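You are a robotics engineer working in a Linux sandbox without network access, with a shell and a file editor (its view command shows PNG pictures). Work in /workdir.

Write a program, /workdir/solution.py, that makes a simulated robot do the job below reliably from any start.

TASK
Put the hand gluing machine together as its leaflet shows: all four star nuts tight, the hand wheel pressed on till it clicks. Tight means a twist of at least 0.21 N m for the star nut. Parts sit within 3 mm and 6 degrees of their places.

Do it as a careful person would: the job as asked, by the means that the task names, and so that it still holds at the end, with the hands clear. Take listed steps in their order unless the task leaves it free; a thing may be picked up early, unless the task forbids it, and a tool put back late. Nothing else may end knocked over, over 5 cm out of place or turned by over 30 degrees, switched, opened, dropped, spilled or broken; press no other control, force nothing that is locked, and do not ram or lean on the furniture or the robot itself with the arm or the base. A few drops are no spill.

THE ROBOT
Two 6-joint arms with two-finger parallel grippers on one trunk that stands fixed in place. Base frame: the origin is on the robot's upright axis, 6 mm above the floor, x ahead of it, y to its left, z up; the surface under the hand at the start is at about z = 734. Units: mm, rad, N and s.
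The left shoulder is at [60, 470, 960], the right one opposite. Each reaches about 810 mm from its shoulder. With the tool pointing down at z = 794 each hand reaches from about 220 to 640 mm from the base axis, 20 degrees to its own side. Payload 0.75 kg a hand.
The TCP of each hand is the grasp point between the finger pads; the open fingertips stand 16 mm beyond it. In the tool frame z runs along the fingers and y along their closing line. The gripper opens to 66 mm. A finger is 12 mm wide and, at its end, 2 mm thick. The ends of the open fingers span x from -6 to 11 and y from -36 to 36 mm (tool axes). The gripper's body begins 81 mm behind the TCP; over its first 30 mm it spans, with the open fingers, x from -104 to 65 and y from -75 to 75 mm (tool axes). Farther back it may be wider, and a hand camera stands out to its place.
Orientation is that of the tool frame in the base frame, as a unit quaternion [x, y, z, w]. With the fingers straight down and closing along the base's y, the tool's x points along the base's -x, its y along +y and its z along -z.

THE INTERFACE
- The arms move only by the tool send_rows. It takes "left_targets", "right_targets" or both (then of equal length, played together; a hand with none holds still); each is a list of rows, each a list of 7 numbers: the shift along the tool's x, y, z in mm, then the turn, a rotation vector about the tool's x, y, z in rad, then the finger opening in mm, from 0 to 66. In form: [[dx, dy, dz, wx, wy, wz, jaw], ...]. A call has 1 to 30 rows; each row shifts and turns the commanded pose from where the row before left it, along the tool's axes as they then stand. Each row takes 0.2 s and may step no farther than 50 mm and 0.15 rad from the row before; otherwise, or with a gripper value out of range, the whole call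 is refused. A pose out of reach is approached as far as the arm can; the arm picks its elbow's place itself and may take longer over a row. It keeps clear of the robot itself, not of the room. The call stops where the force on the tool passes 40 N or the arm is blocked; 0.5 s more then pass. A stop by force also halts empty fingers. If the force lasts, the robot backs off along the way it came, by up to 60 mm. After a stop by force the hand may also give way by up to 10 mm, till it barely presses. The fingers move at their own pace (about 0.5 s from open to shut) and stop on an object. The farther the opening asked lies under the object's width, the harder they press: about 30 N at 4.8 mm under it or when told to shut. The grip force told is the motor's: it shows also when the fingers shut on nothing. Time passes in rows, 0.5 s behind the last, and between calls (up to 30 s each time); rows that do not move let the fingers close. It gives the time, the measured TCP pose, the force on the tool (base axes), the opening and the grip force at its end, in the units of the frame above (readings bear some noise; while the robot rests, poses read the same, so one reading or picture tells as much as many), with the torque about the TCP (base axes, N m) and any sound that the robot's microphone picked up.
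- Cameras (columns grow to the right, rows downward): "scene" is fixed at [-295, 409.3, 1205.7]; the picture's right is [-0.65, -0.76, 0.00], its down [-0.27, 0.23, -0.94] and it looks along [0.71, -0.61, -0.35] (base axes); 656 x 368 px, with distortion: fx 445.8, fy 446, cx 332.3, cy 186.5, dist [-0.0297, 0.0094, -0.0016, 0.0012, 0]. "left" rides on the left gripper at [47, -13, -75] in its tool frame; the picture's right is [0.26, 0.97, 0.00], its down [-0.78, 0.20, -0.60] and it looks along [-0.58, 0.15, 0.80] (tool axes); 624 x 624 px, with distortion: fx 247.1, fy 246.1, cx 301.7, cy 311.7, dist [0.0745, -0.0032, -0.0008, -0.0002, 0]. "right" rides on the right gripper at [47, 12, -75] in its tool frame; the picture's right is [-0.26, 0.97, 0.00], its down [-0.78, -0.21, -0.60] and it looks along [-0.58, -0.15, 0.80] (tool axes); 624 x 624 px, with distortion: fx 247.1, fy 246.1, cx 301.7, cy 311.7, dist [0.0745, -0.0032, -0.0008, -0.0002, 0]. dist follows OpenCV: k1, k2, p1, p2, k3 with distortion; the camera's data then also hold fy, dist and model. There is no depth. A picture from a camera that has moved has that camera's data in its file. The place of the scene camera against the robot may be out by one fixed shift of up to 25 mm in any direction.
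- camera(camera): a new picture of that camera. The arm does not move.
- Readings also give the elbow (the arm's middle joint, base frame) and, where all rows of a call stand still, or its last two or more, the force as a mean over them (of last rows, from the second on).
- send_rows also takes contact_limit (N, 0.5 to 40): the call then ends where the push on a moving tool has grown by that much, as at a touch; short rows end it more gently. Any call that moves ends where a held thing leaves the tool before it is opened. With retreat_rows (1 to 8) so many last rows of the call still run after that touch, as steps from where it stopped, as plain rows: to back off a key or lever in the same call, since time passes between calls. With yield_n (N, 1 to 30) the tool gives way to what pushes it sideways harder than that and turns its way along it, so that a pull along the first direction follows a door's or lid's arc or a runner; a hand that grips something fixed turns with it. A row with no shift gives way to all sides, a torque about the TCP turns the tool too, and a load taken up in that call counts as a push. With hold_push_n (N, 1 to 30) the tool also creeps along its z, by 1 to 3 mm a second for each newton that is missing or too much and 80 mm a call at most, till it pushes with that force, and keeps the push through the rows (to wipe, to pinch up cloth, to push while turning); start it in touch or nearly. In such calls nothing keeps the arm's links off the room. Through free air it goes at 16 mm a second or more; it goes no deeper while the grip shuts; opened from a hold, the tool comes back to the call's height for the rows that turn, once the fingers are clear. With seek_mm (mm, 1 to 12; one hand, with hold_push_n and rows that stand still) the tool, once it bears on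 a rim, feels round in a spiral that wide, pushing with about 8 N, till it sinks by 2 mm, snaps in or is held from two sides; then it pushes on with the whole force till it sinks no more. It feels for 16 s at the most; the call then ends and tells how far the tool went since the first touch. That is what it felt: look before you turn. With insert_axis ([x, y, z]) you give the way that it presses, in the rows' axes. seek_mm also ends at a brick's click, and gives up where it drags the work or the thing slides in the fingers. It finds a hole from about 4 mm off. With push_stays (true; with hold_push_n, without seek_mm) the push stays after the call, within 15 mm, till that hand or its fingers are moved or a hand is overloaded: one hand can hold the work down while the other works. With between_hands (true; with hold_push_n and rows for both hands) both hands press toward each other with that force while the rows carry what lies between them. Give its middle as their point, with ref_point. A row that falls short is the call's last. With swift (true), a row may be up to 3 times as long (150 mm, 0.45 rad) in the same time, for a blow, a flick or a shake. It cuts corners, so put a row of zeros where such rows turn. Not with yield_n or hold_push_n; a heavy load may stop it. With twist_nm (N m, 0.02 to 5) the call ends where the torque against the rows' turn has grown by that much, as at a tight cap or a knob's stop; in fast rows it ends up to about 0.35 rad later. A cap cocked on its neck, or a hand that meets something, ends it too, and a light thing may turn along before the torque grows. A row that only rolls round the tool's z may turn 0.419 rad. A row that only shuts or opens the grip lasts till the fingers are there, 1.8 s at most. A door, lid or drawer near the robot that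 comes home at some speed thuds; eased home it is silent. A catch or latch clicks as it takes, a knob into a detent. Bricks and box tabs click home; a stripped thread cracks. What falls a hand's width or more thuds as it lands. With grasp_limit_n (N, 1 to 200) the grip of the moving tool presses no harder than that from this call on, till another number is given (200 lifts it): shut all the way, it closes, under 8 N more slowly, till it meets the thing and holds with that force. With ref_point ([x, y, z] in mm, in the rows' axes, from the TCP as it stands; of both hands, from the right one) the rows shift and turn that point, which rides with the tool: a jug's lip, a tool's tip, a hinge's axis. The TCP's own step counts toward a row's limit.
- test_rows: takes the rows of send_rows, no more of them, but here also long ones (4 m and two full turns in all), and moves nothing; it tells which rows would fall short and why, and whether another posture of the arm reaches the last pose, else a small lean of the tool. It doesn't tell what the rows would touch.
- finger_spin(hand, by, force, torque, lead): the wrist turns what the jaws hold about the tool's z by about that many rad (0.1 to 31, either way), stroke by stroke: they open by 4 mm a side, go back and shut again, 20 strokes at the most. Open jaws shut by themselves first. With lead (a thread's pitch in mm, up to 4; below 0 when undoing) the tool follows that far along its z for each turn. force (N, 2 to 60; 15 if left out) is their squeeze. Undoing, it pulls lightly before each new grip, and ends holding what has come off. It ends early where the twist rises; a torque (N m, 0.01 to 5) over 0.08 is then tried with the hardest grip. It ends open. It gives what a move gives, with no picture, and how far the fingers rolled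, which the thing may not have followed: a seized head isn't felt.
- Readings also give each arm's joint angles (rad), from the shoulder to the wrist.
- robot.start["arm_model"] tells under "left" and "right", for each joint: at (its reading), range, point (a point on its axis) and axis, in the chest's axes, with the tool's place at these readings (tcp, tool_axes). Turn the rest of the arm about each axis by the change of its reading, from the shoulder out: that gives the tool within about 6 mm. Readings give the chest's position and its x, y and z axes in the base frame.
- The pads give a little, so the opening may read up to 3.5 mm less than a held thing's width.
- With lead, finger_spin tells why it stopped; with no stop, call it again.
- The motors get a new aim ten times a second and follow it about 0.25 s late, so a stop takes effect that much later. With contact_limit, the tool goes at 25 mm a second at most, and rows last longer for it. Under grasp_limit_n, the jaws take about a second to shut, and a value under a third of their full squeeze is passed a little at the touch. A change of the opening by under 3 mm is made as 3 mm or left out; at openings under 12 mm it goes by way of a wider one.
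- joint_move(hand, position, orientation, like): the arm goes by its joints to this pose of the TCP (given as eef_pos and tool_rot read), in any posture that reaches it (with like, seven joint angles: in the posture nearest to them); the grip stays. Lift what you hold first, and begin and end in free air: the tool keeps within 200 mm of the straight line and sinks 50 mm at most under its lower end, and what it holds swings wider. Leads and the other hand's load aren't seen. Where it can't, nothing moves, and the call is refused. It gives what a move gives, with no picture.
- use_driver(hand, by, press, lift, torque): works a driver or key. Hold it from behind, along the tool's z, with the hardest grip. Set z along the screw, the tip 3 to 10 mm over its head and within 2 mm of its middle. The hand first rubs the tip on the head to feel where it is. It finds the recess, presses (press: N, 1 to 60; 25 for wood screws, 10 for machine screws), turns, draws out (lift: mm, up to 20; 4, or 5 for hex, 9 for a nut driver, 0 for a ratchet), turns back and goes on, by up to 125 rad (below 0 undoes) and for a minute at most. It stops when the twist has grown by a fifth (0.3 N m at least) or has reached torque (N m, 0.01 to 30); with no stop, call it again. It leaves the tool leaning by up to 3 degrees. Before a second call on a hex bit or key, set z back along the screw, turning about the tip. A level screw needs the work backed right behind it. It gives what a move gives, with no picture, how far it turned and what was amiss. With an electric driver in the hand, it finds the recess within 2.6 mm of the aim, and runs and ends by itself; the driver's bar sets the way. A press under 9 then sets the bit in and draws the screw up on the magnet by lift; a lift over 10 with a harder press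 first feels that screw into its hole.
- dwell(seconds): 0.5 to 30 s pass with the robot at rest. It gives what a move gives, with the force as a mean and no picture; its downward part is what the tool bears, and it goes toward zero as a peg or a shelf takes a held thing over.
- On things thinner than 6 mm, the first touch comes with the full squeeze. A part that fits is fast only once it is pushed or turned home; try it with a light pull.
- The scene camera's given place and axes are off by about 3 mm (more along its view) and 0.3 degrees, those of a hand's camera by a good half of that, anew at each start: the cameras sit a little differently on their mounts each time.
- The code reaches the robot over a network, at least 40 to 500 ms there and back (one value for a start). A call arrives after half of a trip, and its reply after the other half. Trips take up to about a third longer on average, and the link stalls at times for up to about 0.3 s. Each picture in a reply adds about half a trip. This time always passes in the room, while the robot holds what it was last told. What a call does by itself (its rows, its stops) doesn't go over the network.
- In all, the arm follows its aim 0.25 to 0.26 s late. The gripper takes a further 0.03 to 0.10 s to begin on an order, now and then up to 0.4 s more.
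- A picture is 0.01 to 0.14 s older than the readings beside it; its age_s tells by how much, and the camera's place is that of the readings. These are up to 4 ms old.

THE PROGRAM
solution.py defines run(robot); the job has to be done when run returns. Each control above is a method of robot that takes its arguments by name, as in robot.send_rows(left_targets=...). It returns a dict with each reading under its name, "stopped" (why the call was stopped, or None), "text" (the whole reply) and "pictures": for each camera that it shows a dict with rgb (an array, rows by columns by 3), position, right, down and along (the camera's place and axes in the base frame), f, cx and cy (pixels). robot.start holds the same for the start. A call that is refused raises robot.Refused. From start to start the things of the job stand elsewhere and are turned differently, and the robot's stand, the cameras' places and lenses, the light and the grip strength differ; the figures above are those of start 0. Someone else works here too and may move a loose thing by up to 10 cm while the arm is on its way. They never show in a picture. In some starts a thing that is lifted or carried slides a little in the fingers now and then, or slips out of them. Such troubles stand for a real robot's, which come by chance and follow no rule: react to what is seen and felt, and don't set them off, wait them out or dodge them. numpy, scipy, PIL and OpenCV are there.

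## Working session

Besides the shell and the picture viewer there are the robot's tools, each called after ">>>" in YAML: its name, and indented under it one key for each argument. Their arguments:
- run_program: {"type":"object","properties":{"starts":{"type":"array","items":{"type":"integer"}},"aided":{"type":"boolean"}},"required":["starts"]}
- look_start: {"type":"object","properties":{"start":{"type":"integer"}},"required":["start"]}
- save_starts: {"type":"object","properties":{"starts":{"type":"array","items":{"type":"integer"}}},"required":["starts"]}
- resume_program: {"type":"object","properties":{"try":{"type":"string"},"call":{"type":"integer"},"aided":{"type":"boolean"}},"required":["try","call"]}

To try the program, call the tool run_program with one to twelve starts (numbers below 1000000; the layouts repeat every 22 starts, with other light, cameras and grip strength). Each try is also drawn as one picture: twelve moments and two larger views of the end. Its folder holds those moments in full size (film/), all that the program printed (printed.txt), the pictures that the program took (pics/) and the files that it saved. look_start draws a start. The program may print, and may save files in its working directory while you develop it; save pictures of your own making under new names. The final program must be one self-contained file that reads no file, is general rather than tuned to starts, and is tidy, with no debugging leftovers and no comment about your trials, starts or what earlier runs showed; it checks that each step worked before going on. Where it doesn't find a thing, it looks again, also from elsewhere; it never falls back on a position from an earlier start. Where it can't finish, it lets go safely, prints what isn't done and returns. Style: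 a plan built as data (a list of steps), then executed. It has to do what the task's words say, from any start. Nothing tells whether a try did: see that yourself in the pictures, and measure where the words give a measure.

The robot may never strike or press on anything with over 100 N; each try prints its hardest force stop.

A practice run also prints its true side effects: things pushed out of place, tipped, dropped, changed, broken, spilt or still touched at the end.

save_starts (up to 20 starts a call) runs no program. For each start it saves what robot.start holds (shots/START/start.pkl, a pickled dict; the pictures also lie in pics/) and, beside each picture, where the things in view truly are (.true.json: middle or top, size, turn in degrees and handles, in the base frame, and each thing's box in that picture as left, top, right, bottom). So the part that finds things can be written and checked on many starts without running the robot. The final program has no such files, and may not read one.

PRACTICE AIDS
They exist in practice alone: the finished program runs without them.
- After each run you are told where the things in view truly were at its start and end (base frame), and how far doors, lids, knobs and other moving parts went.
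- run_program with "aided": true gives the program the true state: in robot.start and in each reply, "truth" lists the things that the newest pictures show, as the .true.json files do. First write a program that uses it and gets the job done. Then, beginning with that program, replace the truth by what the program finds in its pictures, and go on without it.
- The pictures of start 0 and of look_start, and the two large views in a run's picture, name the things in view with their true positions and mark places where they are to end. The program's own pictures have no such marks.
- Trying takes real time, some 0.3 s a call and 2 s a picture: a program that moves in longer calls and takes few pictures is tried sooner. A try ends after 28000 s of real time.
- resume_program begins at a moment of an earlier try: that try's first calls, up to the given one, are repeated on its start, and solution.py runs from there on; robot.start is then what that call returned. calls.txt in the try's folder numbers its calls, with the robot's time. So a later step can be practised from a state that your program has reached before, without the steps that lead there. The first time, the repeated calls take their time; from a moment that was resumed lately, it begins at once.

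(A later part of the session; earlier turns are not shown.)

```bash
cd /workdir; cat src/d_calib.py src/e_models.py
```

```text
from c_arm import *
# ---------------------------------------------------------------- calibration

def features(picture):
    """Rays and descriptors of the picture's distinct spots, away from the hand's own fingers."""
    finder = cv2.SIFT_create(1800, contrastThreshold=0.012, enable_precise_upscale=True)
    spots, looks = finder.detectAndCompute(cv2.cvtColor(picture.rgb, cv2.COLOR_RGB2GRAY), free_view(picture, 22))
    if len(spots) < 2:
        return np.zeros((0, 3)), np.zeros((0, 128), np.float32)
    return picture.rays([spot.pt for spot in spots]), np.sqrt(looks / looks.sum(1, keepdims=True))


def matched(pictures, found, tolerance):
    """Pairs of rays that show the same spot: the two pictures' numbers and the two rays."""
    numbers, rays = [], []
    for i, j in itertools.combinations(range(len(pictures)), 2):
        a, b = (found[k][0] @ pictures[k].pose[:3, :3].T for k in (i, j))
        base = pictures[j].eye - pictures[i].eye
        if norm(base) < 50 or min(len(a), len(b)) < 2:
            continue
        alike = found[i][1] @ found[j][1].T
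        alike *= abs(unit(np.cross(base, a)).astype(np.float32) @ b.T.astype(np.float32)) < max(tolerance, 0.1)
        rows, best = np.arange(len(a)), alike.argmax(1)
        first = alike[rows, best]
        mutual = first >= alike.max(0)[best]
        alike[rows, best] = 0
        good = mutual & (first > 0.85) & (1 - first < 0.5 * (1 - alike.max(1)))
        good &= (abs((unit(np.cross(base, a)) * b[best]).sum(1)) < tolerance) & ((a - b[best]) @ unit(base) > 0.03)
        if good.sum() >= 8:
            numbers += [(i, j)] * good.sum()
            rays.append(np.stack([found[i][0][good], found[j][0][best[good]]], 1))
    if not rays:
        raise Trouble("the pictures have nothing in common")
    return np.array(numbers), np.concatenate(rays)


def calibrate(chains, pictures):
    """Finds the joints' offsets and the cameras' true seats, so that all pictures agree with each other.

    Returns the spots that the pictures have in common, as points in the room.
    """
    usual = np.tile([0.008] * 3 + [0.045] * 3 + [2.5] * 3 + [0.003] * 3 + [2.5] * 3 + [0.005] * 3, len(chains))
    found = [features(picture) for picture in pictures]

    def sight_lines(x):
        for chain, errors in zip(chains, (x * usual).reshape(len(chains), -1)):
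            chain.correct(errors)
        for picture in pictures:
            picture.place()
        poses = np.array([picture.pose for picture in pictures])[numbers]
        a, b = np.einsum("nkij,nkj->kni", poses[..., :3, :3], rays)
        return poses[:, 0, :3, 3], poses[:, 1, :3, 3] - poses[:, 0, :3, 3], a, b

    def misses(x):
        _, base, a, b = sight_lines(x)
        return 250 * (np.cross(base, a) * b).sum(1) / np.hypot(norm(np.cross(base, a)), norm(np.cross(base, b)))

    x = np.concatenate([chain.errors for chain in chains]) / usual
    for tolerance, widths in ((0.2, np.geomspace(15, 0.7, 14)), (0.015, np.geomspace(1.5, 0.5, 12))):
        numbers, rays = matched(pictures, found, tolerance)
        _, pair, counts = np.unique(numbers, axis=0, return_inverse=True, return_counts=True)
        for width in widths:
            miss = misses(x)
            slopes = np.column_stack([misses(x + 1e-3 * e) - miss for e in np.eye(len(x))]) * 1e3
            trust = 1 / (1 + counts[pair] / 80) / (1 + (miss / width) ** 2 / 4) ** 2 / width ** 2
            x = x - np.linalg.solve((slopes.T * trust) @ slopes + np.eye(len(x)), slopes.T @ (trust * miss) + x)
        miss = misses(x)
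    if (abs(miss) < 0.5).mean() < 0.5:
        raise Trouble("the arms could not be calibrated")
    eye, base, a, b = sight_lines(x)
    across = np.cross(a, b)
    depth = (np.cross(base, b) * across).sum(1) / (across ** 2).sum(1)
    calibrate.info = len(miss), np.median(abs(miss)), np.bincount(numbers[abs(miss) < 1].ravel())  #DEV
    return (eye + depth[:, None] * a)[(abs(miss) < 0.6) & (norm(across) > 0.15)]
from d_calib import *
# ---------------------------------------------------------------- the machine and its parts
# In each model x runs from the machine's front to its back, y along the rollers and z up.

def frame_shape():
    def pin(x, y):
        return turned([(71, 3.9), (81, 3.9), (84, 2.5)], x, y, 12)

    post = stacked(((13.5, 50.1), (77.05, 90.85), 9.6), ((13.5, 40.6), (77.05, 90.85), 138.1),
                   ((17.2, 40.6), (78.95, 88.95), 142.2))
    fourfold = [post, turned([(141, 3.7), (165.3, 3.7), (166.3, 2.9)], 29, 84, 12), box((30.6, 36.7), (50.2, 62), (9, 19))]
    twofold = [box(14, (77.05, 90.85), (9, 25.8)), box((-67.5, -40.6), (38.4, 51.4), (9, 72.1)), pin(-54, 45),
               box((40.5, 67.6), (21.6, 34.4), (9, 72.1)), pin(54, 28)]
    return Shape([box(79, 109, (0, 10.6))] + [s for solid in fourfold for s in mirrored(solid, "xy")]
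                 + [s for solid in twofold for s in mirrored(solid, "y")], step=3.0)


def block_shape():
    def horn(x, y):
        return stacked(((3.5, x), y, 28.3), ((6.4, x), y, 31.4), ((6.4, x), y, 38.2), ((7.9, x), y, 41))

    flange = (7.65, 11.4)
    return Shape([box(12.9, 8.1, (0.5, 28.4))] + mirrored(box(17.7, flange, (0.5, 28.4)), "y")
                 + mirrored(horn(17.7, flange), "xy") + mirrored(horn(12.9, 8.1), "x"))


def roller_solids(end):
    return [along_y([(-63.7, 20), (63.7, 20)]), along_y([(-72, 4.9), (-69.3, 8), (69.3, 8), (72, 4.9)]),
            along_y([(-end, 3.9), (1.5 - end, 4.9), (97.8, 4.9)])]


def comb_shape():
    teeth = [np.vstack([box((-34,), (y - 1.3, y + 1.3), (0, 3.8)), box((-23.1,), (y - 4, y + 4), (0, 3.8))])
             for y in np.arange(-60, 61, 8)]
    return Shape([box((-23.2, 23), 64, (0, 3.8)), box((8.5, 19.6), 15.6, (1, 17.7))] + teeth,
                 [(np.array([0, y, 3.8]), Z, 4.3) for y in (-28, 28)])


@dataclass(eq=False)
class Kind:
    """A sort of part: its looks, its symmetry, how it is supplied and where it can be pinched."""

    name: str
    count: int
    shape: Shape
    colour: list
    pinches: list       # each a point between the pads, the closing line, the width there and a handicap
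    folds: int = 1      # it fits in this many ways round its z
    rolls: int = 1      # and in this many round its y
    raised: float = 0   # height of its origin over the bench, as supplied
    holder: tuple = ()  # the solids of what it is supplied on
    proof: float = 0.5  # the score of a fit that proves it is there
    grip: float = FULL_GRIP

    def turns(self):
        """The turns after which it fits just as well."""
        return np.array([pose(turn=2 * np.pi * k / self.folds * Z) @ pose(turn=2 * np.pi * n / self.rolls * Y)
                         for k in range(self.folds) for n in range(self.rolls)])

    def rests(self):
        """The different poses in which it lies firmly on a level top, the most upright one first."""
        faces = ConvexHull(self.shape.corners).equations
        centre = np.average([s.mean(0) for s in self.shape.solids], 0, [ConvexHull(s).volume for s in self.shape.solids])
        heights, found = -(faces[:, :3] @ centre + faces[:, 3]), []
        for face, height in zip(faces, heights):
            rest = pose(-face[3] * Z, swing(-face[:3], Z))
            plumbs = centre + height * (face[:3] + 0.12 * np.vstack([rest[:2, :3], -rest[:2, :3]]))
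            firm = (plumbs @ faces[:, :3].T + faces[:, 3]).max() < 0.01
            if firm and all((self.turns[:, :3, :3] @ rest[2, :3] @ other[2, :3]).max() < 0.99 for other in found):
                found.append(rest)
        return sorted(found, key=lambda rest: -self.uprightness(rest))

    def uprightness(self, place):
        return (place @ self.turns)[:, 2, 2].max()


def pinches(axes, width, xs=(0,), ys=(0,), zs=(0,), handicap=0.0):
    """Pinches on a grid of points; the farther from the first of them, the less they are liked."""
    points = np.array(list(itertools.product(xs, ys, zs)), float)
    return [(point, axis, width, handicap + 0.04 * norm(point - points[0])) for axis in axes for point in points]


GREEN, YELLOW, RED, GREY = [0], [1], [2], [3]
ASIDE, FINELY = (sorted(range(-30, 31, step), key=abs) for step in (10, 5))
CRADLE = tuple(mirrored(box(38, (76, 92), (-27, 4)), "y"))
BATTENS = (box(30, 45, (-12, 0)),)
PLATFORM = box((-150, 180), 610, (772, 835))
LEAFLET_WIDTH, LEAFLET_HEIGHT = 420, 275

FRAME = frame_shape()
TROUGH = Kind("trough", 1, Shape(mirrored(box((27.4, 29.8), 69.7, (0, 35.7)), "x")
                                 + mirrored(box(29.8, (67.3, 69.7), (0, 35.7)), "y") + [box(29, 69, (0, 2))]),
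              GREY, pinches([X], 59.6, ys=FINELY, zs=[31]) + pinches([X], 2.6, [28.5], FINELY, (28, 30), 0.5)
              + pinches([Y], 2.6, (0, -10, 10), [68.5], [27], 6), folds=2)
COMB = Kind("stripper comb", 1, comb_shape(), GREY,
            pinches([X], 11, [14], (0, -8, 8), (12, 14.5)) + pinches([Y], 31.2, [14], zs=(12, 14.5), handicap=1),
            raised=12, holder=BATTENS)
RUBBER = Kind("rubber roller", 1, Shape(roller_solids(97.8)), RED, pinches([X], 40, ys=ASIDE),
              folds=2, rolls=24, raised=27, holder=CRADLE)
PLATE = Kind("feed plate", 1, Shape([box((-23, 34), 63.9, (0, 4.1))] + mirrored(box((-23, 22), (59.4, 63.9), (4, 17.7)), "y"),
                                    [(np.array([0, y, 4.1]), Z, 4.3) for y in (-45, 45)]),
             RED, pinches([Y], 4.5, (0, -8, -16), [-61.6], [12]) + pinches([Y], 4.5, (0, -8, -16), [61.6], [12]),
             raised=12, holder=BATTENS)
STEEL = Kind("steel roller", 1, Shape(roller_solids(123.7) + [along_y([(-97, 4.9), (-99.7, 8), (-102.8, 8)])]),
             GREY, pinches([X], 40, ys=FINELY), rolls=24, raised=27, holder=CRADLE, proof=0.48)
BAR = Kind("bridge bar", 2, Shape([np.vstack([box(42.9, 7, (0, 9.6)), box(38.9, 11, (0, 9.6))])],
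                                  [(np.array([x, 0, 9.6]), Z, 4.6) for x in (-29, 29)]),
           GREEN, pinches([Y], 22, ASIDE, zs=(6.5, 8)), folds=2, proof=0.58)
SPRING = Kind("rubber spring", 2, Shape([turned([(0.5, 8.95), (15.3, 8.95)], sides=24)], [(15 * Z, Z, 4.45)]),
              YELLOW, pinches([X], 18, zs=(9, 12)), folds=24, grip=9)
BLOCK = Kind("bearing block", 4, block_shape(), YELLOW,
             pinches([Y], 22.8, (0, -9, 9), zs=(23, 14)) + pinches([X], 35.4, ys=(0, -6, 6), zs=(22, 32), handicap=1),
             folds=2, proof=0.42)
WHEEL = Kind("hand wheel", 1, Shape([s[:, [0, 2, 1]] for s in lobes(12, 23.8, 27.7, -7, 7)] + [along_y([(0, 12), (15, 12)])],
                                    [(-7 * Y, -Y, 5.4), (15 * Y, Y, 5.4)]),
             GREY + YELLOW, pinches([X], 55.4), rolls=12, raised=34, holder=(box(34, 15, (-34, -15)),), proof=0.37)
PAD = Kind("pressure pad", 2, Shape([box(12.9, 8.1, (0, 17.6)), turned([(17, 4.1), (24, 4.1), (27, 2.6)], sides=12)]
                                    + mirrored(box(17.7, (7.65, 11.4), (0, 17.6)), "y")),
           GREY, pinches([Y], 22.8, (0, -9, 9), zs=(9, 13)) + pinches([X], 35.4, ys=(-8, 8), zs=[11], handicap=1),
           folds=2)
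NUT = Kind("star nut", 4, Shape(lobes(7, 13, 14.9, 6.4, 18) + [turned([(0, 8.4), (7, 8.4)])], [(18 * Z, Z, 4.15)]),
           GREY, pinches([X], 29, zs=(10, 14)), folds=7, proof=0.55)
KINDS = [TROUGH, COMB, RUBBER, PLATE, STEEL, BAR, SPRING, BLOCK, WHEEL, PAD, NUT]


@dataclass
class Step:
    """One part to be fitted.  Places are in the axes of the machine's frame."""

    where: str
    kind: Kind
    seat: tuple
    entry: float        # how far from its seat the part first meets what guides it
    start: float        # how far from its seat the straight way in begins
    slide: float = 0    # how far it may slide home by itself, where the hand cannot follow
    aside: float = 0    # its shift along x while it passes the rollers
    play: float = 2.6   # how far off its seat it may end
    shuts_in: bool = False  # from this step on the machine is in the way of parts behind it
    way: tuple = (0, 0, 1)
    action: str = "lower"

    @property
    def drops(self):
        return np.unique(np.linspace(0, self.slide, 2 + round(self.slide / 13)))


SIDES = (("left", 84), ("right", -84))
PLAN = [
    *[Step(f"low in the {side} slot", BLOCK, (0, y, 25.2), 117, 152, slide=60) for side, y in SIDES],
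    Step("between its locators", TROUGH, (0, 0, 11.4), 8, 88, slide=4, play=1.4),
    Step("in the lower blocks", STEEL, (0, 0, 58.7), 13, 125, slide=6),
    *[Step(f"high in the {side} slot", BLOCK, (0, y, 66.2), 76, 111, slide=20) for side, y in SIDES],
    Step("in the upper blocks", RUBBER, (0, 0, 99.7), 13, 84, slide=6, shuts_in=True),
    *[Step(f"in the {side} slot", PAD, (0, y, 107), 35, 70, slide=14) for side, y in SIDES],
    *[Step(f"on the {side} pad", SPRING, (0, y, 125), 9, 52, slide=3) for side, y in SIDES],
    *[Step(f"on the {side} studs", BAR, (0, y, 142), 24.5, 40, slide=6) for side, y in SIDES],
    *[Step(f"tight on the {end} {side} stud", NUT, (x, y, 152), 14.5, 34, action="screw")
      for side, y in SIDES for end, x in (("rear", 29), ("front", -29))],
    Step("on the rear pins", COMB, (54, 0, 72), 12, 65, slide=7, aside=5),
    Step("on the front pins", PLATE, (-54, 0, 72), 12, 65, slide=4, aside=-5),
    Step("clicked onto the shaft", WHEEL, (0, -117, 58.7), 22, 35, way=(0, -1, 0), action="press"),
]
```

```bash
cd /workdir; cat src/f_find.py
```

```text
from e_models import *
# ---------------------------------------------------------------- finding things

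CELL = 2.5
AREA = (80, -830), (780, 480)
ROUGH_TABLE = 738
LYING = np.array([10, 10, 1.5, 0.003, 0.003, 0.3])  # the slack in the pose of a thing that lies on the bench
FREE = np.array([6, 6, 6, 0.2, 0.2, 0.2])           # and of one that may lie anyhow
SCORE = operator.itemgetter(1)


def tints(rgb):
    """How much redder and how much bluer than green each pixel is."""
    tones = np.log(rgb.astype(np.float32) + 8)
    return tones[..., ::2] - tones[..., 1:2]


def grid(low, high, cell, z):
    x, y = np.meshgrid(np.arange(low[0], high[0], cell), np.arange(low[1], high[1], cell), indexing="ij")
    return np.dstack([x, y, np.full_like(x, z)])


def fill(image, cells, value):
    """Fills the convex hull of the cells (row, column)."""
    cv2.fillConvexPoly(image, cv2.convexHull((16 * cells[:, ::-1]).astype(np.int32)), value, shift=4)


def wood_tint(pictures, table):
    """The tint of the bench as one camera sees it."""
    seen = []
    for picture in pictures:
        pixels = picture.project(grid((260, -450), (580, 300), 8.0, table))
        seen.append(tints(sample(picture.rgb, pixels)[sample(free_view(picture, 6), pixels) > 0]))
    seen = np.concatenate(seen)
    return np.median(seen[seen @ [1, -1] > 0.15], axis=0)


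def colours(picture, wood):
    """Masks of the green, yellow, red and grey pixels."""
    rgb = cv2.GaussianBlur(picture.rgb, (0, 0), 0.7)
    u, v = np.moveaxis(tints(rgb) - wood, -1, 0)
    green = (u < -0.32) & (v > u)
    yellow = ~green & (v < -0.2) & (u < -0.6 * v)
    red = ~yellow & (u > 0.14)
    grey = ~(green | yellow | red) & ((v - u > 0.5 * (wood[0] - wood[1])) | (rgb[..., 0] < 65))
    return np.dstack([green, yellow, red, grey]).astype(np.uint8)


class PlanView:
    """Level slices through a part of the bench, telling for each cell what colour the pictures see there."""

    def __init__(self, pictures, woods, low, high, table, levels=(0, 8, 15, 25, 35, 46)):
        self.cells, self.levels = grid(low, high, CELL, table), np.array(levels)
        votes = np.zeros((len(self.levels), *self.cells.shape[:2], 4), np.float32)
        seen = np.zeros((*votes.shape[:3], 1), np.float32)
        for picture in pictures:
            masks, free = colours(picture, woods[picture.chain]), free_view(picture, 5)
            for k, level in enumerate(self.levels):
                pixels = picture.project(self.cells + level * Z)
                sight = picture.eye - self.cells - level * Z
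                weight = (sample(free, pixels) * 1e5 * sight[..., 2] / np.maximum(norm(sight), 200) ** 3)[..., None]
                votes[k] += sample(masks, pixels) * weight
                seen[k] += weight
        bare = seen - votes.sum(-1, keepdims=True)
        self.bare = (bare / (seen + 0.3))[0, ..., 0] > 0.6
        self.shares = votes / (0.7 * (votes + bare) + 0.3 * seen + 0.05)
        wood = cv2.morphologyEx(self.bare.astype(np.uint8), cv2.MORPH_OPEN, np.ones((5, 5)))
        self.bench = cv2.morphologyEx(wood, cv2.MORPH_CLOSE, np.ones((90, 90)))

    def strike_out(self, corners):
        """Forgets the colours where a known thing stands."""
        mask = np.zeros(self.bare.shape, np.uint8)
        fill(mask, (corners - self.cells[0, 0])[:, :2] / CELL, 1)
        self.shares[:, mask > 0] = 0

    def match(self, solids, colour, rest):
        """For each cell, how well the solids' footprint there is filled with the colour, and nothing around it."""
        solids = [apply(rest, solid) for solid in solids]
        corners = np.vstack(solids)
        half = int(abs(corners[:, :2]).max() / CELL) + 5
        inside = np.zeros((2 * half + 1, 2 * half + 1), np.float32)
        for solid in solids:
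            fill(inside, solid[:, :2] / CELL + half, 1)
        around = cv2.dilate(inside, np.ones((7, 7))) - cv2.dilate(inside, np.ones((3, 3)))
        level = abs(self.levels - 0.8 * solids[0][:, 2].max() - 0.2 * solids[0][:, 2].min()).argmin()
        share = np.minimum(self.shares[level][..., colour].sum(-1), 1) ** 2
        return cv2.filter2D(share, -1, inside / inside.sum() - 1.6 * around / around.sum())

    def guesses(self, solids, colour, rests, apart):
        """Yields the likely places of a thing, best first, each as the poses `rests` there, best first."""
        matches = np.array([self.match(solids, colour, rest) for rest in rests], np.float16)
        best = matches.max(0) * (0.5 + 0.5 * self.bench)
        while best.max() > 0.1:
            i, j = np.unravel_index(best.argmax(), best.shape)
            self.last = best[i, j]  #DEV
            yield [shifted(rests[k], self.cells[i, j]) for k in np.argsort(-matches[:, i, j])]
            cv2.circle(best, (int(j), int(i)), int(apart / CELL), 0, -1)


def scattered(shape, places, spread, axes, rng):
    """The poses, each shifted and turned about the shape's middle at random, with a spread along `axes`."""
    shifts, turns = rng.normal(0, spread.reshape(2, 1, 3), (2, len(places), 3)) @ axes[:3, :3].T
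    result = places.copy()
    result[:, :3, :3] = rot(turns) @ places[:, :3, :3]
    result[:, :3, 3] += shifts + (places - result)[:, :3, :3] @ shape.middle
    return result


class Evidence:
    """What one picture says, roughly and quickly, about many poses of a part."""

    def __init__(self, kind, picture, wood):
        self.shape, self.picture = kind.shape, picture
        self.edges, self.colour = picture.edge_distances(), colours(picture, wood)[..., kind.colour].any(-1)
        self.free = np.pad(free_view(picture, 1)[1:-1, 1:-1], 1)

    def scores(self, places, blur):
        """From 0 to 1 for each pose: how well its edges, within about `blur` mm, and its colour show."""
        axes, picture = places[:, :3, :3], self.picture
        eyes = np.einsum("nij,ni->nj", axes, picture.eye - places[:, :3, 3]) - self.shape.middle
        points = self.shape.aspects[(eyes @ DIRECTIONS.T).argmax(1)]
        pixels = picture.project(points @ axes.transpose(0, 2, 1)[:, None] + places[:, None, None, :3, 3])
        (x, _, u), (y, _, v) = np.clip(pixels + 0.5, 0, np.array(self.free.shape[::-1]) - 1).astype(int).transpose(3, 1, 0, 2)
        misses = self.edges[np.rint(heading(pixels[:, 1] - pixels[:, 0]) * 8 / np.pi).astype(int) % 8, y, x]
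        hits = 1 / (1 + (misses / (0.5 + blur * picture.focal[0] / norm(eyes))[:, None]) ** 2)
        edges, colour = (((values * free).sum(1) + 3) / (free.sum(1) + 12)
                         for values, free in ((hits, self.free[y, x]), (self.colour[v, u], self.free[v, u])))
        return edges * (1 + colour) / 2


def best_views(pictures, point, screens, count=6):
    """The nearest pictures that show the point."""
    pictures = sorted(pictures, key=lambda picture: norm(picture.eye - point))
    return list(itertools.islice((p for p in pictures if in_sight(p, point[None], screens)[0]), count))


def leaflet_solid(points, frame):
    """The tent that the leaflet forms, from the spots on its sloping face behind the machine."""
    local = apply(inv(frame), points)
    local = local[(local[:, 0] > 80) & (norm(local[:, :2]) < 620) & (abs(local[:, 2] - 160) < 140)]
    face = local[:0]
    for a, b, c in np.random.default_rng(0).choice(local, (300, 3)):
        normal = unit(np.cross(b - a, c - a))
        near = abs((local - a) @ normal) < 2
        if 0.3 < abs(normal[2]) < 0.7 and near.sum() > len(face):
            face = local[near]
    normal = np.linalg.svd(face - face.mean(0), full_matrices=False)[2][2]
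    axes = pose(face.mean(0) * [1, 1, 0], heading(-normal * normal[2]) * Z)
    face, slope = apply(inv(axes), face), abs(normal[2]) / norm(normal[:2])
    sides = np.sort(face[:, 1])
    first = (np.searchsorted(sides, sides + LEAFLET_WIDTH) - np.arange(len(sides))).argmax()
    last = sides[sides < sides[first] + LEAFLET_WIDTH][-1]
    span, foot, depth = (last - LEAFLET_WIDTH - 8, sides[first] + LEAFLET_WIDTH + 8), -slope * face[:, 2].mean(), slope * LEAFLET_HEIGHT
    return apply(frame @ axes, stacked(((foot, foot + 2 * depth), span, 0), ((foot + depth,), span, LEAFLET_HEIGHT)))


@dataclass(eq=False)
class Thing:
    kind: Kind
    pose: np.ndarray
    fitted: bool = False

    @property
    def middle(self):
        return apply(self.pose, self.kind.shape.middle)


class Bench:
    """What is known of the workplace: the machine's frame, the parts, and what else stands in the way."""

    def __init__(self, chains, pictures):
        points = calibrate(chains, pictures)
        self.woods = {chain: wood_tint([p for p in pictures if p.chain is chain], ROUGH_TABLE) for chain in chains}
        frame = self.find_frame(pictures)
        self.frame = pose(frame[:3, 3], heading(frame[:3, 0]) * Z)
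        self.table = self.frame[2, 3]
        level = self.frame @ inv(frame)
        for chain in chains:
            chain.foot = level @ chain.foot
        for picture in pictures:
            picture.place()
        self.walls = [(Shape([solid], step=50), np.eye(4))
                      for solid in (leaflet_solid(apply(level, points), self.frame), PLATFORM)]
        self.things, self.holders, self.ground = [], [], []
        self.kept = None, None

    def find_frame(self, pictures):
        view = PlanView(pictures, self.woods, (150, -650), (700, 350), ROUGH_TABLE)
        slack = np.array([10, 10, 10, 0.01, 0.01, 0.1])
        rests = [pose(turn=a * DEG * Z) for a in range(0, 180, 4)]
        for guess, *_ in itertools.islice(view.guesses(FRAME.solids[:1], GREEN, rests, 30), 4):
            views = best_views(pictures, guess[:3, 3] + 50 * Z, [], 10)
            place, _ = max((fit(FRAME, guess @ pose(turn=a * Z), views[:5], slack, reach=12) for a in (0, np.pi)), key=SCORE)
            place, score = fit(FRAME, place, views, slack)
            if score > 0.5:
                return place
        raise Trouble("the machine's frame was not found")

    def screens(self, but=None):
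        """Everything that can hide something, as shapes with their poses."""
        return [(FRAME, self.frame), *self.walls, *((t.kind.shape, t.pose) for t in self.things if t is not but)]

    def terrain(self, but=None):
        """The terrain without one of the parts; the last one is kept while nothing moves."""
        obstacles = self.screens(but) + self.holders
        state = np.array([place for _, place in obstacles]).tobytes()
        if state != self.kept[0]:
            self.kept = state, Terrain(self.table, obstacles)
        return self.kept[1]

    def bare_terrain(self, steps):
        """The terrain with no loose parts, as it is after these steps."""
        parts = [(step.kind.shape, self.frame @ pose(step.seat)) for step in steps]
        return Terrain(self.table, [(FRAME, self.frame), *self.walls, *self.holders, *parts])

    def loose(self, kind=None):
        return [thing for thing in self.things if kind in (None, thing.kind) and not thing.fitted]

    def on_machine(self, thing):
        local = apply(inv(self.frame), thing.middle)
        return (abs(local) < FRAME.high + [0, 20 * (local[2] > 45), 50]).all()

    def sightings(self, kind, view, pictures, rest):
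        """Yields likely poses, with their scores, of parts of a kind that are not yet known and lie as in `rest`."""
        shape = kind.shape
        rest = shifted(rest, -apply(rest, shape.middle) * [1, 1, 0])
        rests = [pose(turn=a * DEG * Z) @ rest for a in range(0, 180, 10 if shape.radius > 40 else 20)]
        for shown, place in self.screens():
            view.strike_out(apply(place, shown.corners))
        beside = [[t.pose @ pose(x * X)] for t in self.loose() for x in (72, -72) if kind.holder is t.kind.holder is CRADLE]
        for guesses in itertools.chain(beside, view.guesses(shape.solids, kind.colour, rests, min(shape.radius, 35))):
            middle, screens = apply(guesses[0], shape.middle), self.screens()
            views = best_views(pictures, middle, screens)
            guesses = guesses[:1 if shape.radius > 40 else 3]
            if kind.folds == 1 or abs(rest[2, 2]) < 0.99:
                body = apply(guesses[0], shape.solids[0].mean(0)) if kind is STEEL else middle
                guesses += [pose(body, np.pi * Z) @ shifted(guess, -body) for guess in guesses]
            place, _ = max((fit(shape, guess, views, LYING, screens=screens, reach=7) for guess in guesses), key=SCORE)
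            place, score = fit(shape, place, views, LYING, screens=screens)
            log("guess", kind.name, apply(place, shape.middle), place[2, :3], "%.2f" % score)  #DEV
            yield place, score * all(norm(apply(place, shape.middle) - other.middle) > 15 for other in self.things)

    def take_stock(self, pictures):
        """Finds the parts as they are supplied, and notes their holders and the ground that they stand on."""
        view = PlanView(pictures, self.woods, *AREA, self.table)
        for kind in KINDS:
            sightings = itertools.islice(self.sightings(kind, view, pictures, pose(kind.raised * Z)), 14)
            for place in itertools.islice((place for place, score in sightings if score > kind.proof), kind.count):
                self.things.append(Thing(kind, place))
                self.ground.append(self.things[-1].middle[:2])
                if kind.holder:
                    self.holders.append((Shape(kind.holder, step=50), place))

    def likeliest(self, kind, pictures, places, freedom=1.0, axes=np.eye(4)):
        """Lets the best of many poses of a part climb to where the pictures show it; returns a few that differ."""
        def scores(poses, blur):
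            return np.concatenate([sum(e.scores(some, blur) for e in evidence) for some in np.array_split(poses, len(poses) // 500 + 1)])

        shape, rng = kind.shape, np.random.default_rng(0)
        evidence = [Evidence(kind, picture, self.woods[picture.chain]) for picture in pictures]
        blurs = np.geomspace(2.5 + shape.radius / 16, 0.6, 20)
        best = scores(places, blurs[0])
        for blur, count in zip(blurs, np.geomspace(500, 40, len(blurs)).astype(int)):
            places, spread = places[np.argsort(-best)[:count]], 0.7 * blur * freedom * np.repeat([1, 1.4 / shape.radius], 3)
            tries = np.array([places] + [scattered(shape, places, spread, axes, rng) for _ in range(7)])
            values = scores(tries.reshape(-1, 4, 4), blur).reshape(len(tries), -1)
            places, best = tries[values.argmax(0), np.arange(len(places))], values.max(0)
        found = []
        for place in places[np.argsort(-best)]:
            if all(abs((place @ kind.turns - other) * [15, 15, 15, 1]).max((1, 2)).min() > 3 for other in found):
                found.append(place)
        return found[:10]

    def find_again(self, thing, pictures, spot, rng):
        """Looks round a spot for a part, however it may lie; returns its likeliest pose with a score."""
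        kind, shape, screens = thing.kind, thing.kind.shape, self.screens()
        view = PlanView(pictures, self.woods, spot - 190, spot + 190, self.table, np.arange(4, 190, 8))
        points = view.cells + view.levels[:, None, None, None] * Z
        odds = np.minimum(view.shares[..., kind.colour].sum(-1), 1) ** 4
        odds[odds > 0.05] *= self.terrain().clear(points[odds > 0.05])
        odds = gaussian_filter(odds, (0.8, *[shape.radius / 3 / CELL] * 2)).astype(float).ravel() ** 3 + 1e-20
        middles = rng.choice(points.reshape(-1, 3), 24000, p=odds / odds.sum())
        places = rng.choice(kind.rests, len(middles))
        places[:, :3, :3] = rot(np.outer(rng.uniform(0, 2 * np.pi, len(places)), Z)) @ places[:, :3, :3]
        places[::2, :3, :3] = rot(rng.normal(0, 0.35, (len(places) // 2, 3))) @ places[::2, :3, :3]
        places[:, :3, 3] = middles - places[:, :3, :3] @ shape.middle
        places[::8] = scattered(shape, np.array([thing.pose] * len(places[::8])), np.array([6, 6, 10, 0.2, 0.2, 0.2]), np.eye(4), rng)
        return max((fit(shape, guess, pictures, FREE, screens=screens) for guess in self.likeliest(kind, pictures, places)), key=SCORE)
```

```bash
cd /workdir; cat src/g_plan.py
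```

```text
from f_find import *
# ---------------------------------------------------------------- room for the hand

def surface(solids, step):
    """Points along the edges and over the faces of solids."""
    shape = Shape(solids, step=0.7 * step)
    shares = np.array([(i, j, 24 - i - j) for i in range(25) for j in range(25 - i)]) / 24
    faces = np.vstack([shares @ solid[corners] for solid in solids for corners in ConvexHull(solid).simplices])
    points = np.vstack([shape.corners, shape.edges[:, 0], thinned(faces, step)])
    return points[shape.distance(points) > -1]


FINGER_POINTS = surface(finger_solids(0)[:1], 8)
BODY_POINTS = np.vstack([surface(BODY, 16), [point for point in surface(BODY, 7) if point[2] > -112]])
LINK_POINTS = {4: thinned(surface(FOREARM, 24), 14), 5: thinned(surface(WRIST, 14), 9)}
HAND_CORNERS = hand_shape(40).corners


def hand_points(opening):
    return np.vstack([*mirrored(FINGER_POINTS + opening / 2 * Y, "y"), BODY_POINTS])


def grounded(tools, table):
    """For each pose of the tool, whether the hand comes too near the bench."""
    heights = tools[:, 2, :3] @ HAND_CORNERS.T + tools[:, 2, 3:] - table
    return (heights < np.clip(-0.15 * HAND_CORNERS[:, 2], 1.4, 12)).any(1)


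def folded(chain, q):
    """For each posture, whether the hand comes too near its own forearm."""
    elbow, wrist, tools = chain.links(q)
    forearm = np.einsum("ni,nij->nj", unit(elbow - wrist), tools[:, :3, :3])
    spokes = HAND_CORNERS + chain.hand * Z
    return ((spokes ** 2).sum(1) - np.maximum(forearm @ spokes.T, 0) ** 2 < 48 ** 2).any(1)


class Terrain:
    """The heights of all that stands on the bench, swollen by each of several margins."""

    MARGINS = (1, 2, 3, 5, 8, 13, 20)
    CORNER, SIZE, UNIT = np.array([0, -900]), np.array([1000, 1700]), 1.25

    def __init__(self, table, obstacles):
        self.table = table
        heights = np.zeros(self.SIZE, np.uint8)
        for shape, place in obstacles:
            planes = shape.faces @ inv(place)
            for solid, faces in zip(shape.solids, np.split(planes, shape.first[1:])):
                self.draw(heights, apply(place, solid), faces)
        self.maps = []
        for growth in np.diff((0, *self.MARGINS)):
            disc = norm(grid((-growth, -growth), (growth + 1, growth + 1), 1, 0)) < growth + 0.3
            heights = cv2.dilate(heights, disc.astype(np.uint8))
            heights = cv2.add(heights, (heights > 0) * np.uint8(round(growth / self.UNIT)))
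            self.maps.append(heights)

    def draw(self, heights, corners, faces):
        low, high = (np.clip(edge[:2] - self.CORNER, 0, self.SIZE).astype(int) for edge in (corners.min(0), corners.max(0) + 1))
        under = faces[:, 2] < -0.01
        cells = grid(low + self.CORNER, high + self.CORNER, 1.0, self.table)
        tops = -(cells @ faces[:, :3].T + faces[:, 3]) / np.where(under, faces[:, 2], np.maximum(faces[:, 2], 1e-3))
        top = tops[..., ~under].min(-1)
        top = np.clip(top / self.UNIT + 0.5, 0, 255) * (top >= tops[..., under].max(-1))
        patch = heights[low[0]:high[0], low[1]:high[1]]
        np.maximum(patch, top.astype(np.uint8), out=patch)

    def clear(self, points):
        """Whether each of the points lies over everything."""
        x, y = np.clip(points[:, :2] - self.CORNER, 0, self.SIZE - 1).astype(int).T
        return points[:, 2] - self.table > self.maps[1][x, y] * self.UNIT

    def clearance(self, poses, points):
        """For each pose of a body of points, the widest margin that it keeps; 0 where it keeps none."""
        result = np.zeros(len(poses))
        points = np.vstack([points.T, np.ones(len(points))]).astype(np.float32)
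        poses = shifted(poses, -np.r_[self.CORNER - 0.5, self.table])[:, :3].astype(np.float32)
        for first in range(0, len(poses), 100):
            x, y, z = (poses[first:first + 100] @ points).transpose(1, 0, 2)
            cell = np.clip(x, 0, self.SIZE[0] - 1).astype(np.int32) * int(self.SIZE[1]) + np.clip(y, 0, self.SIZE[1] - 1).astype(np.int32)
            which = np.broadcast_to(np.arange(len(z))[:, None], z.shape)
            kept, z = result[first:first + 100], np.maximum(z / self.UNIT, 0)
            kept[:] = self.MARGINS[-1]
            for heights, narrower in zip(self.maps[::-1], (0, *self.MARGINS)[-2::-1]):
                hit = z < heights.take(cell)
                z, cell, which = z[hit], cell[hit], which[hit]
                kept[which] = narrower
        return result

    def arm_clearance(self, chain, q, points, sag=0):
        """The same for postures of an arm, with its forearm and the points that ride on its tool."""
        room = self.clearance(shifted(chain.forward(q), -sag * Z), points)
        for joints, link in LINK_POINTS.items():
            free = room > 0
            if free.any():
                places = chain.forward(np.where(np.arange(6) < joints, q[free], -chain.offset))
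                room[free] = np.minimum(room[free], (kept := self.clearance(places, link)) * (kept >= 5))
        return room


# ---------------------------------------------------------------- choosing grasps

PICK_SPARE, RELEASE_SPARE = 11, 8  # how much wider than a part the fingers open, at the least


@dataclass
class Grasps:
    tools: np.ndarray   # the tool's poses in the part's axes
    widths: np.ndarray
    handicaps: np.ndarray
    rough: bool = False  # the part will shift and turn as the fingers shut

    def __getitem__(self, chosen):
        return Grasps(self.tools[chosen], self.widths[chosen], self.handicaps[chosen], self.rough)


@functools.cache
def square_grasps(kind):
    """All the ways of pinching a part squarely in which the hand touches it nowhere else."""
    found = []
    for (point, line, width, handicap), side in itertools.product(kind.pinches, (1, -1)):
        hand = hand_shape(width + 2)
        for angle, depth in itertools.product(range(0, 360, 10), (8.5, 11, 13)):
            ahead = rot(angle * DEG * line) @ -Z
            tool = pose(point, np.column_stack([np.cross(side * line, ahead), side * line, ahead]))
            tool = tool @ pose((0 if kind is NUT else -3.5, 0, -depth))
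            if hand.distance(apply(inv(tool), kind.shape.cloud)).min() > 0 and kind.shape.distance(apply(tool, hand.corners)).min() > 0.5:
                found.append((tool, width, handicap + 0.12 * (depth - 8.5)))
    return Grasps(*map(np.array, zip(*found)))


def rough_grasps(thing):
    """Pinches of a small part that lean, lie askew or begin off its middle: good enough for fetching it."""
    kind = thing.kind
    cloud = apply(thing.pose, thinned(surface(kind.shape.solids, 3), 3)).astype(np.float32)
    lines = np.array([(thing.pose @ turn)[:3, :3] @ pinch[1] for turn in kind.turns for pinch in kind.pinches])
    yaw, lean, tilt = DEG * np.array(list(itertools.product(range(0, 360, 12), (0, -11, 11, -22, 22), range(-63, 64, 7)))).T
    axes = rot(np.outer(yaw, Z)) @ rot(np.outer(lean, X)) @ rot(np.outer(tilt, Y)) @ pointing_down(0)
    askew = np.arccos(np.minimum(abs(axes[..., 1] @ lines.T).max(1), 1))
    found = []
    for along, depth in itertools.product((0, -28, 28) if kind is BAR else (0,), (2, 6, 13)):
        point = apply(thing.pose, kind.shape.middle + along * X)
        point[2] = cloud[:, 2].max() - depth
        x, y, z = np.moveaxis((cloud - point.astype(np.float32)) @ axes.astype(np.float32), -1, 0)
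        by_fingers, by_pads = (z < 5) & (abs(x) < 9 - z / 3), (abs(z + 4) < 7) & (abs(x) < 5)
        low, high = y.min(1, where=by_fingers, initial=99), y.max(1, where=by_fingers, initial=-99)
        pinched = y.max(1, where=by_pads, initial=-99) - y.min(1, where=by_pads, initial=99)
        for shift in (0, -10, 10, -20, 20):
            tools = np.tile(np.eye(4), (len(axes), 1, 1))
            tools[:, :3, :3] = axes
            tools[:, :3, 3] = point - axes @ [4, 0, 12] + axes[..., 1] * ((low + high) / 2 + shift)[:, None]
            widths = 3 * np.ceil((high - low + 2 * abs(shift)) / 3)
            good = (pinched > np.maximum(high - low - 7, 5)) & (widths <= OPEN - 6)
            handicaps = 4 + 5 * askew + 6 * abs(lean) + 0.12 * abs(shift) + 0.03 * abs(along) + 4 / depth
            found.append((inv(thing.pose) @ tools[good], widths[good], handicaps[good]))
    return Grasps(*map(np.concatenate, zip(*found)), rough=True)


def ease(chain, tools, table):
    """Postures for tool poses, and a cost for how awkward each is; infinite where it is out of reach."""
    q, room = chain.inverse(tools)
    cost = 3 * (1 + tools[:, 2, 2]) + 5 * np.maximum(0.25 - room, 0) + 8 * np.maximum(0.8 - q[:, 2], 0)
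    cost[room < 0] = np.inf
    if (room >= 0).any():
        cost[room >= 0] += np.where(grounded(tools[room >= 0], table) | folded(chain, q[room >= 0]), np.inf, 0)
    return q, cost


def holds(chain, terrain, places, grasps, spare=PICK_SPARE, lift=45 * Z):
    """The cost of holding a part, for each of an array of its poses and each of the grasps.

    There must be room for fingers `spare` wider than the part, and reach to shift it by `lift`.
    """
    costs = np.full((*places.shape[:-2], len(grasps.tools)), np.inf)
    steep = places[..., 2, :3] @ grasps.tools[:, :3, 2].T < -0.3
    if steep.any():
        *place, grasp = np.nonzero(steep)
        tools, widths = places[tuple(place)] @ grasps.tools[grasp], grasps.widths[grasp]
        _, first, same = np.unique((tools[:, :3].reshape(-1, 12) @ np.sqrt(np.arange(101, 113)) + widths).round(6), True, True)
        tools, widths = tools[first], widths[first]
        q, cost = ease(chain, tools, terrain.table)
        lifted, strain = ease(chain, shifted(tools, lift), terrain.table)
        cost = np.where(abs(lifted - q).max(1) < 1.2, 0.7 * cost + 0.3 * strain, np.inf)
        for width in np.unique(widths[np.isfinite(cost)]):
            chosen = np.isfinite(cost) & (widths == width)
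            room = terrain.arm_clearance(chain, q[chosen], hand_points(min(width + spare, OPEN)))
            cost[chosen] += np.where(room > 0, 12 / (room + 1e-9) ** 1.5, np.inf)
        costs[steep] = cost[same]
    return costs


# ---------------------------------------------------------------- choosing moves

@dataclass
class Move:
    """How one arm takes a part from where it is to where it lets it go."""

    cost: float
    chain: Chain = None
    thing: Thing = None
    grasp: Grasps = None
    origin: np.ndarray = None
    target: np.ndarray = None
    drop: float = 0     # how far short of the target the hand lets go
    step: Step = None   # the step that it completes; none if it only sets the part down


@dataclass
class Picks:
    """The costs at which one arm can pick a part up, for each of its poses `origins` and each of the grasps."""

    chain: Chain
    thing: Thing
    grasps: Grasps
    origins: np.ndarray
    costs: np.ndarray

    @property
    def cost(self):
        return self.costs.min()

    def best_move(self, puts, targets, among=slice(None)):
        """The cheapest move and the number of its target, from the costs of putting the part down with some grasps."""
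        costs = self.costs[:, among]
        total = costs.min(0) + puts
        target, turn, grasp = np.unravel_index(total.argmin(), total.shape)
        return Move(total.min(), self.chain, self.thing, self.grasps[among][grasp],
                    self.origins[costs[:, grasp].argmin()], targets[target, turn]), target


COST = operator.attrgetter("cost")
NO_MOVE = Move(np.inf)
AWKWARD = 7     # a cost from which on other ways are looked for


def picks_of(chains, terrain, thing):
    """The ways in which the arms can pick a part up: squarely, and also roughly where that is awkward."""
    def costed(grasps, origins):
        return [Picks(chain, thing, grasps, origins, holds(chain, terrain, origins, grasps) + grasps.handicaps) for chain in chains]

    found = costed(square_grasps(thing.kind), thing.pose @ thing.kind.turns)
    if min(map(COST, found)) > AWKWARD and thing.kind.shape.radius < 50:
        found += costed(rough_grasps(thing), thing.pose[None])
    return found


def seat_costs(chain, terrain, frame, step):
    """The cost of fitting a part, for each of the step's drops, each turn and each square grasp."""
    seats, way = frame @ pose(step.seat) @ step.kind.turns, frame[:3, :3] @ step.way
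    costs = np.array([holds(chain, terrain, shifted(seats, drop * way), square_grasps(step.kind), RELEASE_SPARE,
                            (step.start - drop) * way) + 1.5 * drop / max(step.slide, 1) for drop in step.drops])
    if step.action == "screw":
        stroke = np.cumprod([np.roll(costs, n, axis=1) < costs + 4 for n in range(1, 7)], axis=0).sum(0)
        costs += np.array([np.inf, 4, 2.5, 1.5, 1, 0.5, 0])[stroke]
    return costs


def likeness(tools, tool):
    """From 0 to 1: how nearly each of the tool poses is turned like the one."""
    return np.exp(-2 * ((tools - tool)[..., :3, :3] ** 2).sum((-1, -2)))


def spread(costs, tools, count):
    """The numbers of so many cheap grasps that differ from each other."""
    costs, chosen = costs.copy(), []
    while len(chosen) < count and np.isfinite(costs.min()):
        chosen.append(costs.argmin())
        costs += 1.5 * likeness(tools, tools[chosen[-1]])
        costs[chosen[-1]] = np.inf
    return np.array(chosen, int)


def free_spots(bench, thing, rests, count, rng):
    """Poses on free ground among the parts, at which the part could be set down as in one of `rests`."""
    shape, hull = thing.kind.shape, ConvexHull(bench.ground).equations
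    spots = grid(*AREA, 12.0, bench.table).reshape(-1, 3)
    spots = spots[(spots[:, :2] @ hull[:, :2].T + hull[:, 2]).max(1) < 15]
    rests = [shifted(rest, -apply(rest, shape.middle) * [1, 1, 0]) for rest in rests]
    places = np.array([pose(spot, rng.uniform(0, 2 * np.pi) * Z) @ rng.choice(rests) for spot in rng.choice(spots, 12 * count)])
    return places[bench.terrain(thing).clearance(places, thinned(shape.cloud, 10)) >= 13][:count]


def staging(bench, ways, needs, rng, avoid=None):
    """The best move that sets a part down where it can be taken again with a grasp that its seat needs.

    `ways` are the part's picks, and `needs` holds for each arm the cost of each square grasp at the seat.
    """
    thing = ways[0].thing
    kind, grasps, terrain = thing.kind, square_grasps(thing.kind), bench.terrain(thing)
    toppled = kind.uprightness(thing.pose) < 0.8
    places = free_spots(bench, thing, kind.rests if toppled else kind.rests[:1], (1 + 2 * toppled) * 1200 // (2 + len(kind.turns)), rng)
    if avoid is not None:
        places = places[norm(places[:, :3, 3] - avoid) > 150]
    if not len(places):
        return NO_MOVE
    targets = places[:, None] @ kind.turns
    after = np.array([60 - 20 * kind.uprightness(place) for place in places])
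    for chain, need in needs.items():
        need = np.where(grounded(grasps.tools, kind.shape.low[2]), np.inf, need + grasps.handicaps)
        among = spread(need, grasps.tools, 12)
        costs = holds(chain, terrain, targets, grasps[among], PICK_SPARE + 4) + need[among]
        after = np.minimum(after, costs.min((1, 2), initial=np.inf))
    order = np.argsort(after)[:len(places) // (1 if toppled else 2) + 1]
    moves = [NO_MOVE]
    for picks in ways:
        among = spread(picks.costs.min(0), picks.grasps.tools, 16)
        if len(among):
            puts = holds(picks.chain, terrain, targets[order], picks.grasps[among], PICK_SPARE + 4)
            moves.append(picks.best_move(puts + after[order, None, None], targets[order], among)[0])
    return min(moves, key=COST)


# ---------------------------------------------------------------- finding a way through the air

def raised(chain, q, height, leaning=False):
    """A posture like q with the hand so much higher.

    Where the arm would not reach, the wrist is drawn in, and the fingers with it unless the hand is leaning.
    """
    _, wrist, tool = chain.links(q)
    reach = wrist - chain.foot[:3, 3]
    longest = max(norm(reach), 0.98 * (chain.upper + chain.fore))
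    draw = min(np.sqrt(longest ** 2 - (reach[2] + height) ** 2) / norm(reach[:2]) - 1, 0) * reach * [1, 1, 0]
    if leaning:
        tool[:3, :3] = swing(tool[:3, 2], unit(tool[:3, 2] - draw / chain.hand / max(tool[2, 2] ** 2, 0.5))) @ tool[:3, :3]
    tool[:3, 3] = wrist + draw + height * Z + chain.hand * tool[:3, 2]
    high = chain.inverse(tool)[0]
    high[4] = min(high[4], max(q[4], 1.9))
    return np.clip(q + wrap(high - q), chain.range[:, 0] + 0.03, chain.range[:, 1] - 0.03)


def route(chain, terrain, start, goal, points):
    """Two chains of postures from start to goal: one up and across over everything, and one down."""
    def sampled(a, b):
        return np.linspace(a, b, int(norm((b - a) * [50, 50, 40, 20, 20, 10])) + 2)

    def margin(q, sag=0):
        return (terrain.arm_clearance(chain, q, points, sag) * ~folded(chain, q)).min()

    def flying(q):
        tools = chain.forward(q)
        return (tools[:, 2, :3] @ points.T + tools[:, 2, 3:]).min() > terrain.table + 58 and margin(q, 10)

    def ladder(q):
        rungs, least = [q], min(margin(q[None]), 1)
        for height in (20, 25, 30, 30, 35, 40, 45, 50):
            options = [raised(chain, rungs[-1], height, leaning) for leaning in (False, True)]
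            higher, room = max(((option, margin(sampled(rungs[-1], option)[1:])) for option in options), key=SCORE)
            if room < least:
                break
            rungs.append(higher)
        return [(rungs[:n + 1], flying(rung[None])) for n, rung in enumerate(rungs)]

    pairs = sorted(itertools.product(ladder(start), ladder(goal)), key=lambda pair: len(pair[0][0]) + len(pair[1][0]))
    middle = chain.inverse(parked(chain))[0]
    for wanted, detour in itertools.product((20, 8), (False, True)):
        for (up, first), (down, last) in pairs:
            via = [np.where([0, 1, 1, 1, 1, 0], middle, (up[-1] + down[-1]) / 2)] * detour
            legs = itertools.pairwise([up[-1], *via, down[-1]])
            if min(first, last) >= wanted and all(flying(sampled(a, b)) >= wanted for a, b in legs):
                return up + via + down[-1:], down[::-1]
    raise Trouble("there is no free way for the arm")


def viewpoints(bench, chain, point, count, rng, but=None):
    """Tool poses in free air from which an arm's camera sees a point from different sides, with their cost."""
    axes = np.array([pointing_down(*angles) for angles in rng.uniform(-1, 1, (1500, 3)) * [np.pi, 0.9, 0.9]])
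    eyes = point - rng.uniform(170, 380, (len(axes), 1)) * (axes @ unit(chain.camera[:3, 2] + 0.6 * Z))
    tools = np.array([pose(eye - turn @ chain.camera[:3, 3], turn) for eye, turn in zip(eyes, axes)])
    q, cost = ease(chain, tools, bench.table + 65)
    for shape, place in bench.screens(but):
        cost += 30 * shape.hides(apply(inv(place), point), apply(inv(place), eyes))
    fine = np.isfinite(cost)
    if fine.any():
        fine[fine] = bench.terrain().arm_clearance(chain, q[fine], hand_points(OPEN), 10) >= 20
    cost, chosen, total = np.where(fine, 0.3 * cost + norm(eyes - point) / 60, np.inf), [], 20 * count
    while len(chosen) < count and np.isfinite(cost.min()):
        chosen.append(cost.argmin())
        total += min(cost.min() - 20, 0)
        cost += 6 * np.exp(-4 * norm(unit(eyes - point) - unit(eyes[chosen[-1]] - point)) ** 2)
    return total, chain, tools[sorted(chosen, key=lambda n: q[n, 5])]


def parked(chain):
    return pose((330, chain.shoulder[1], 1050), pointing_down(0))
import f_find; f_find.Terrain = Terrain  #DEV
```

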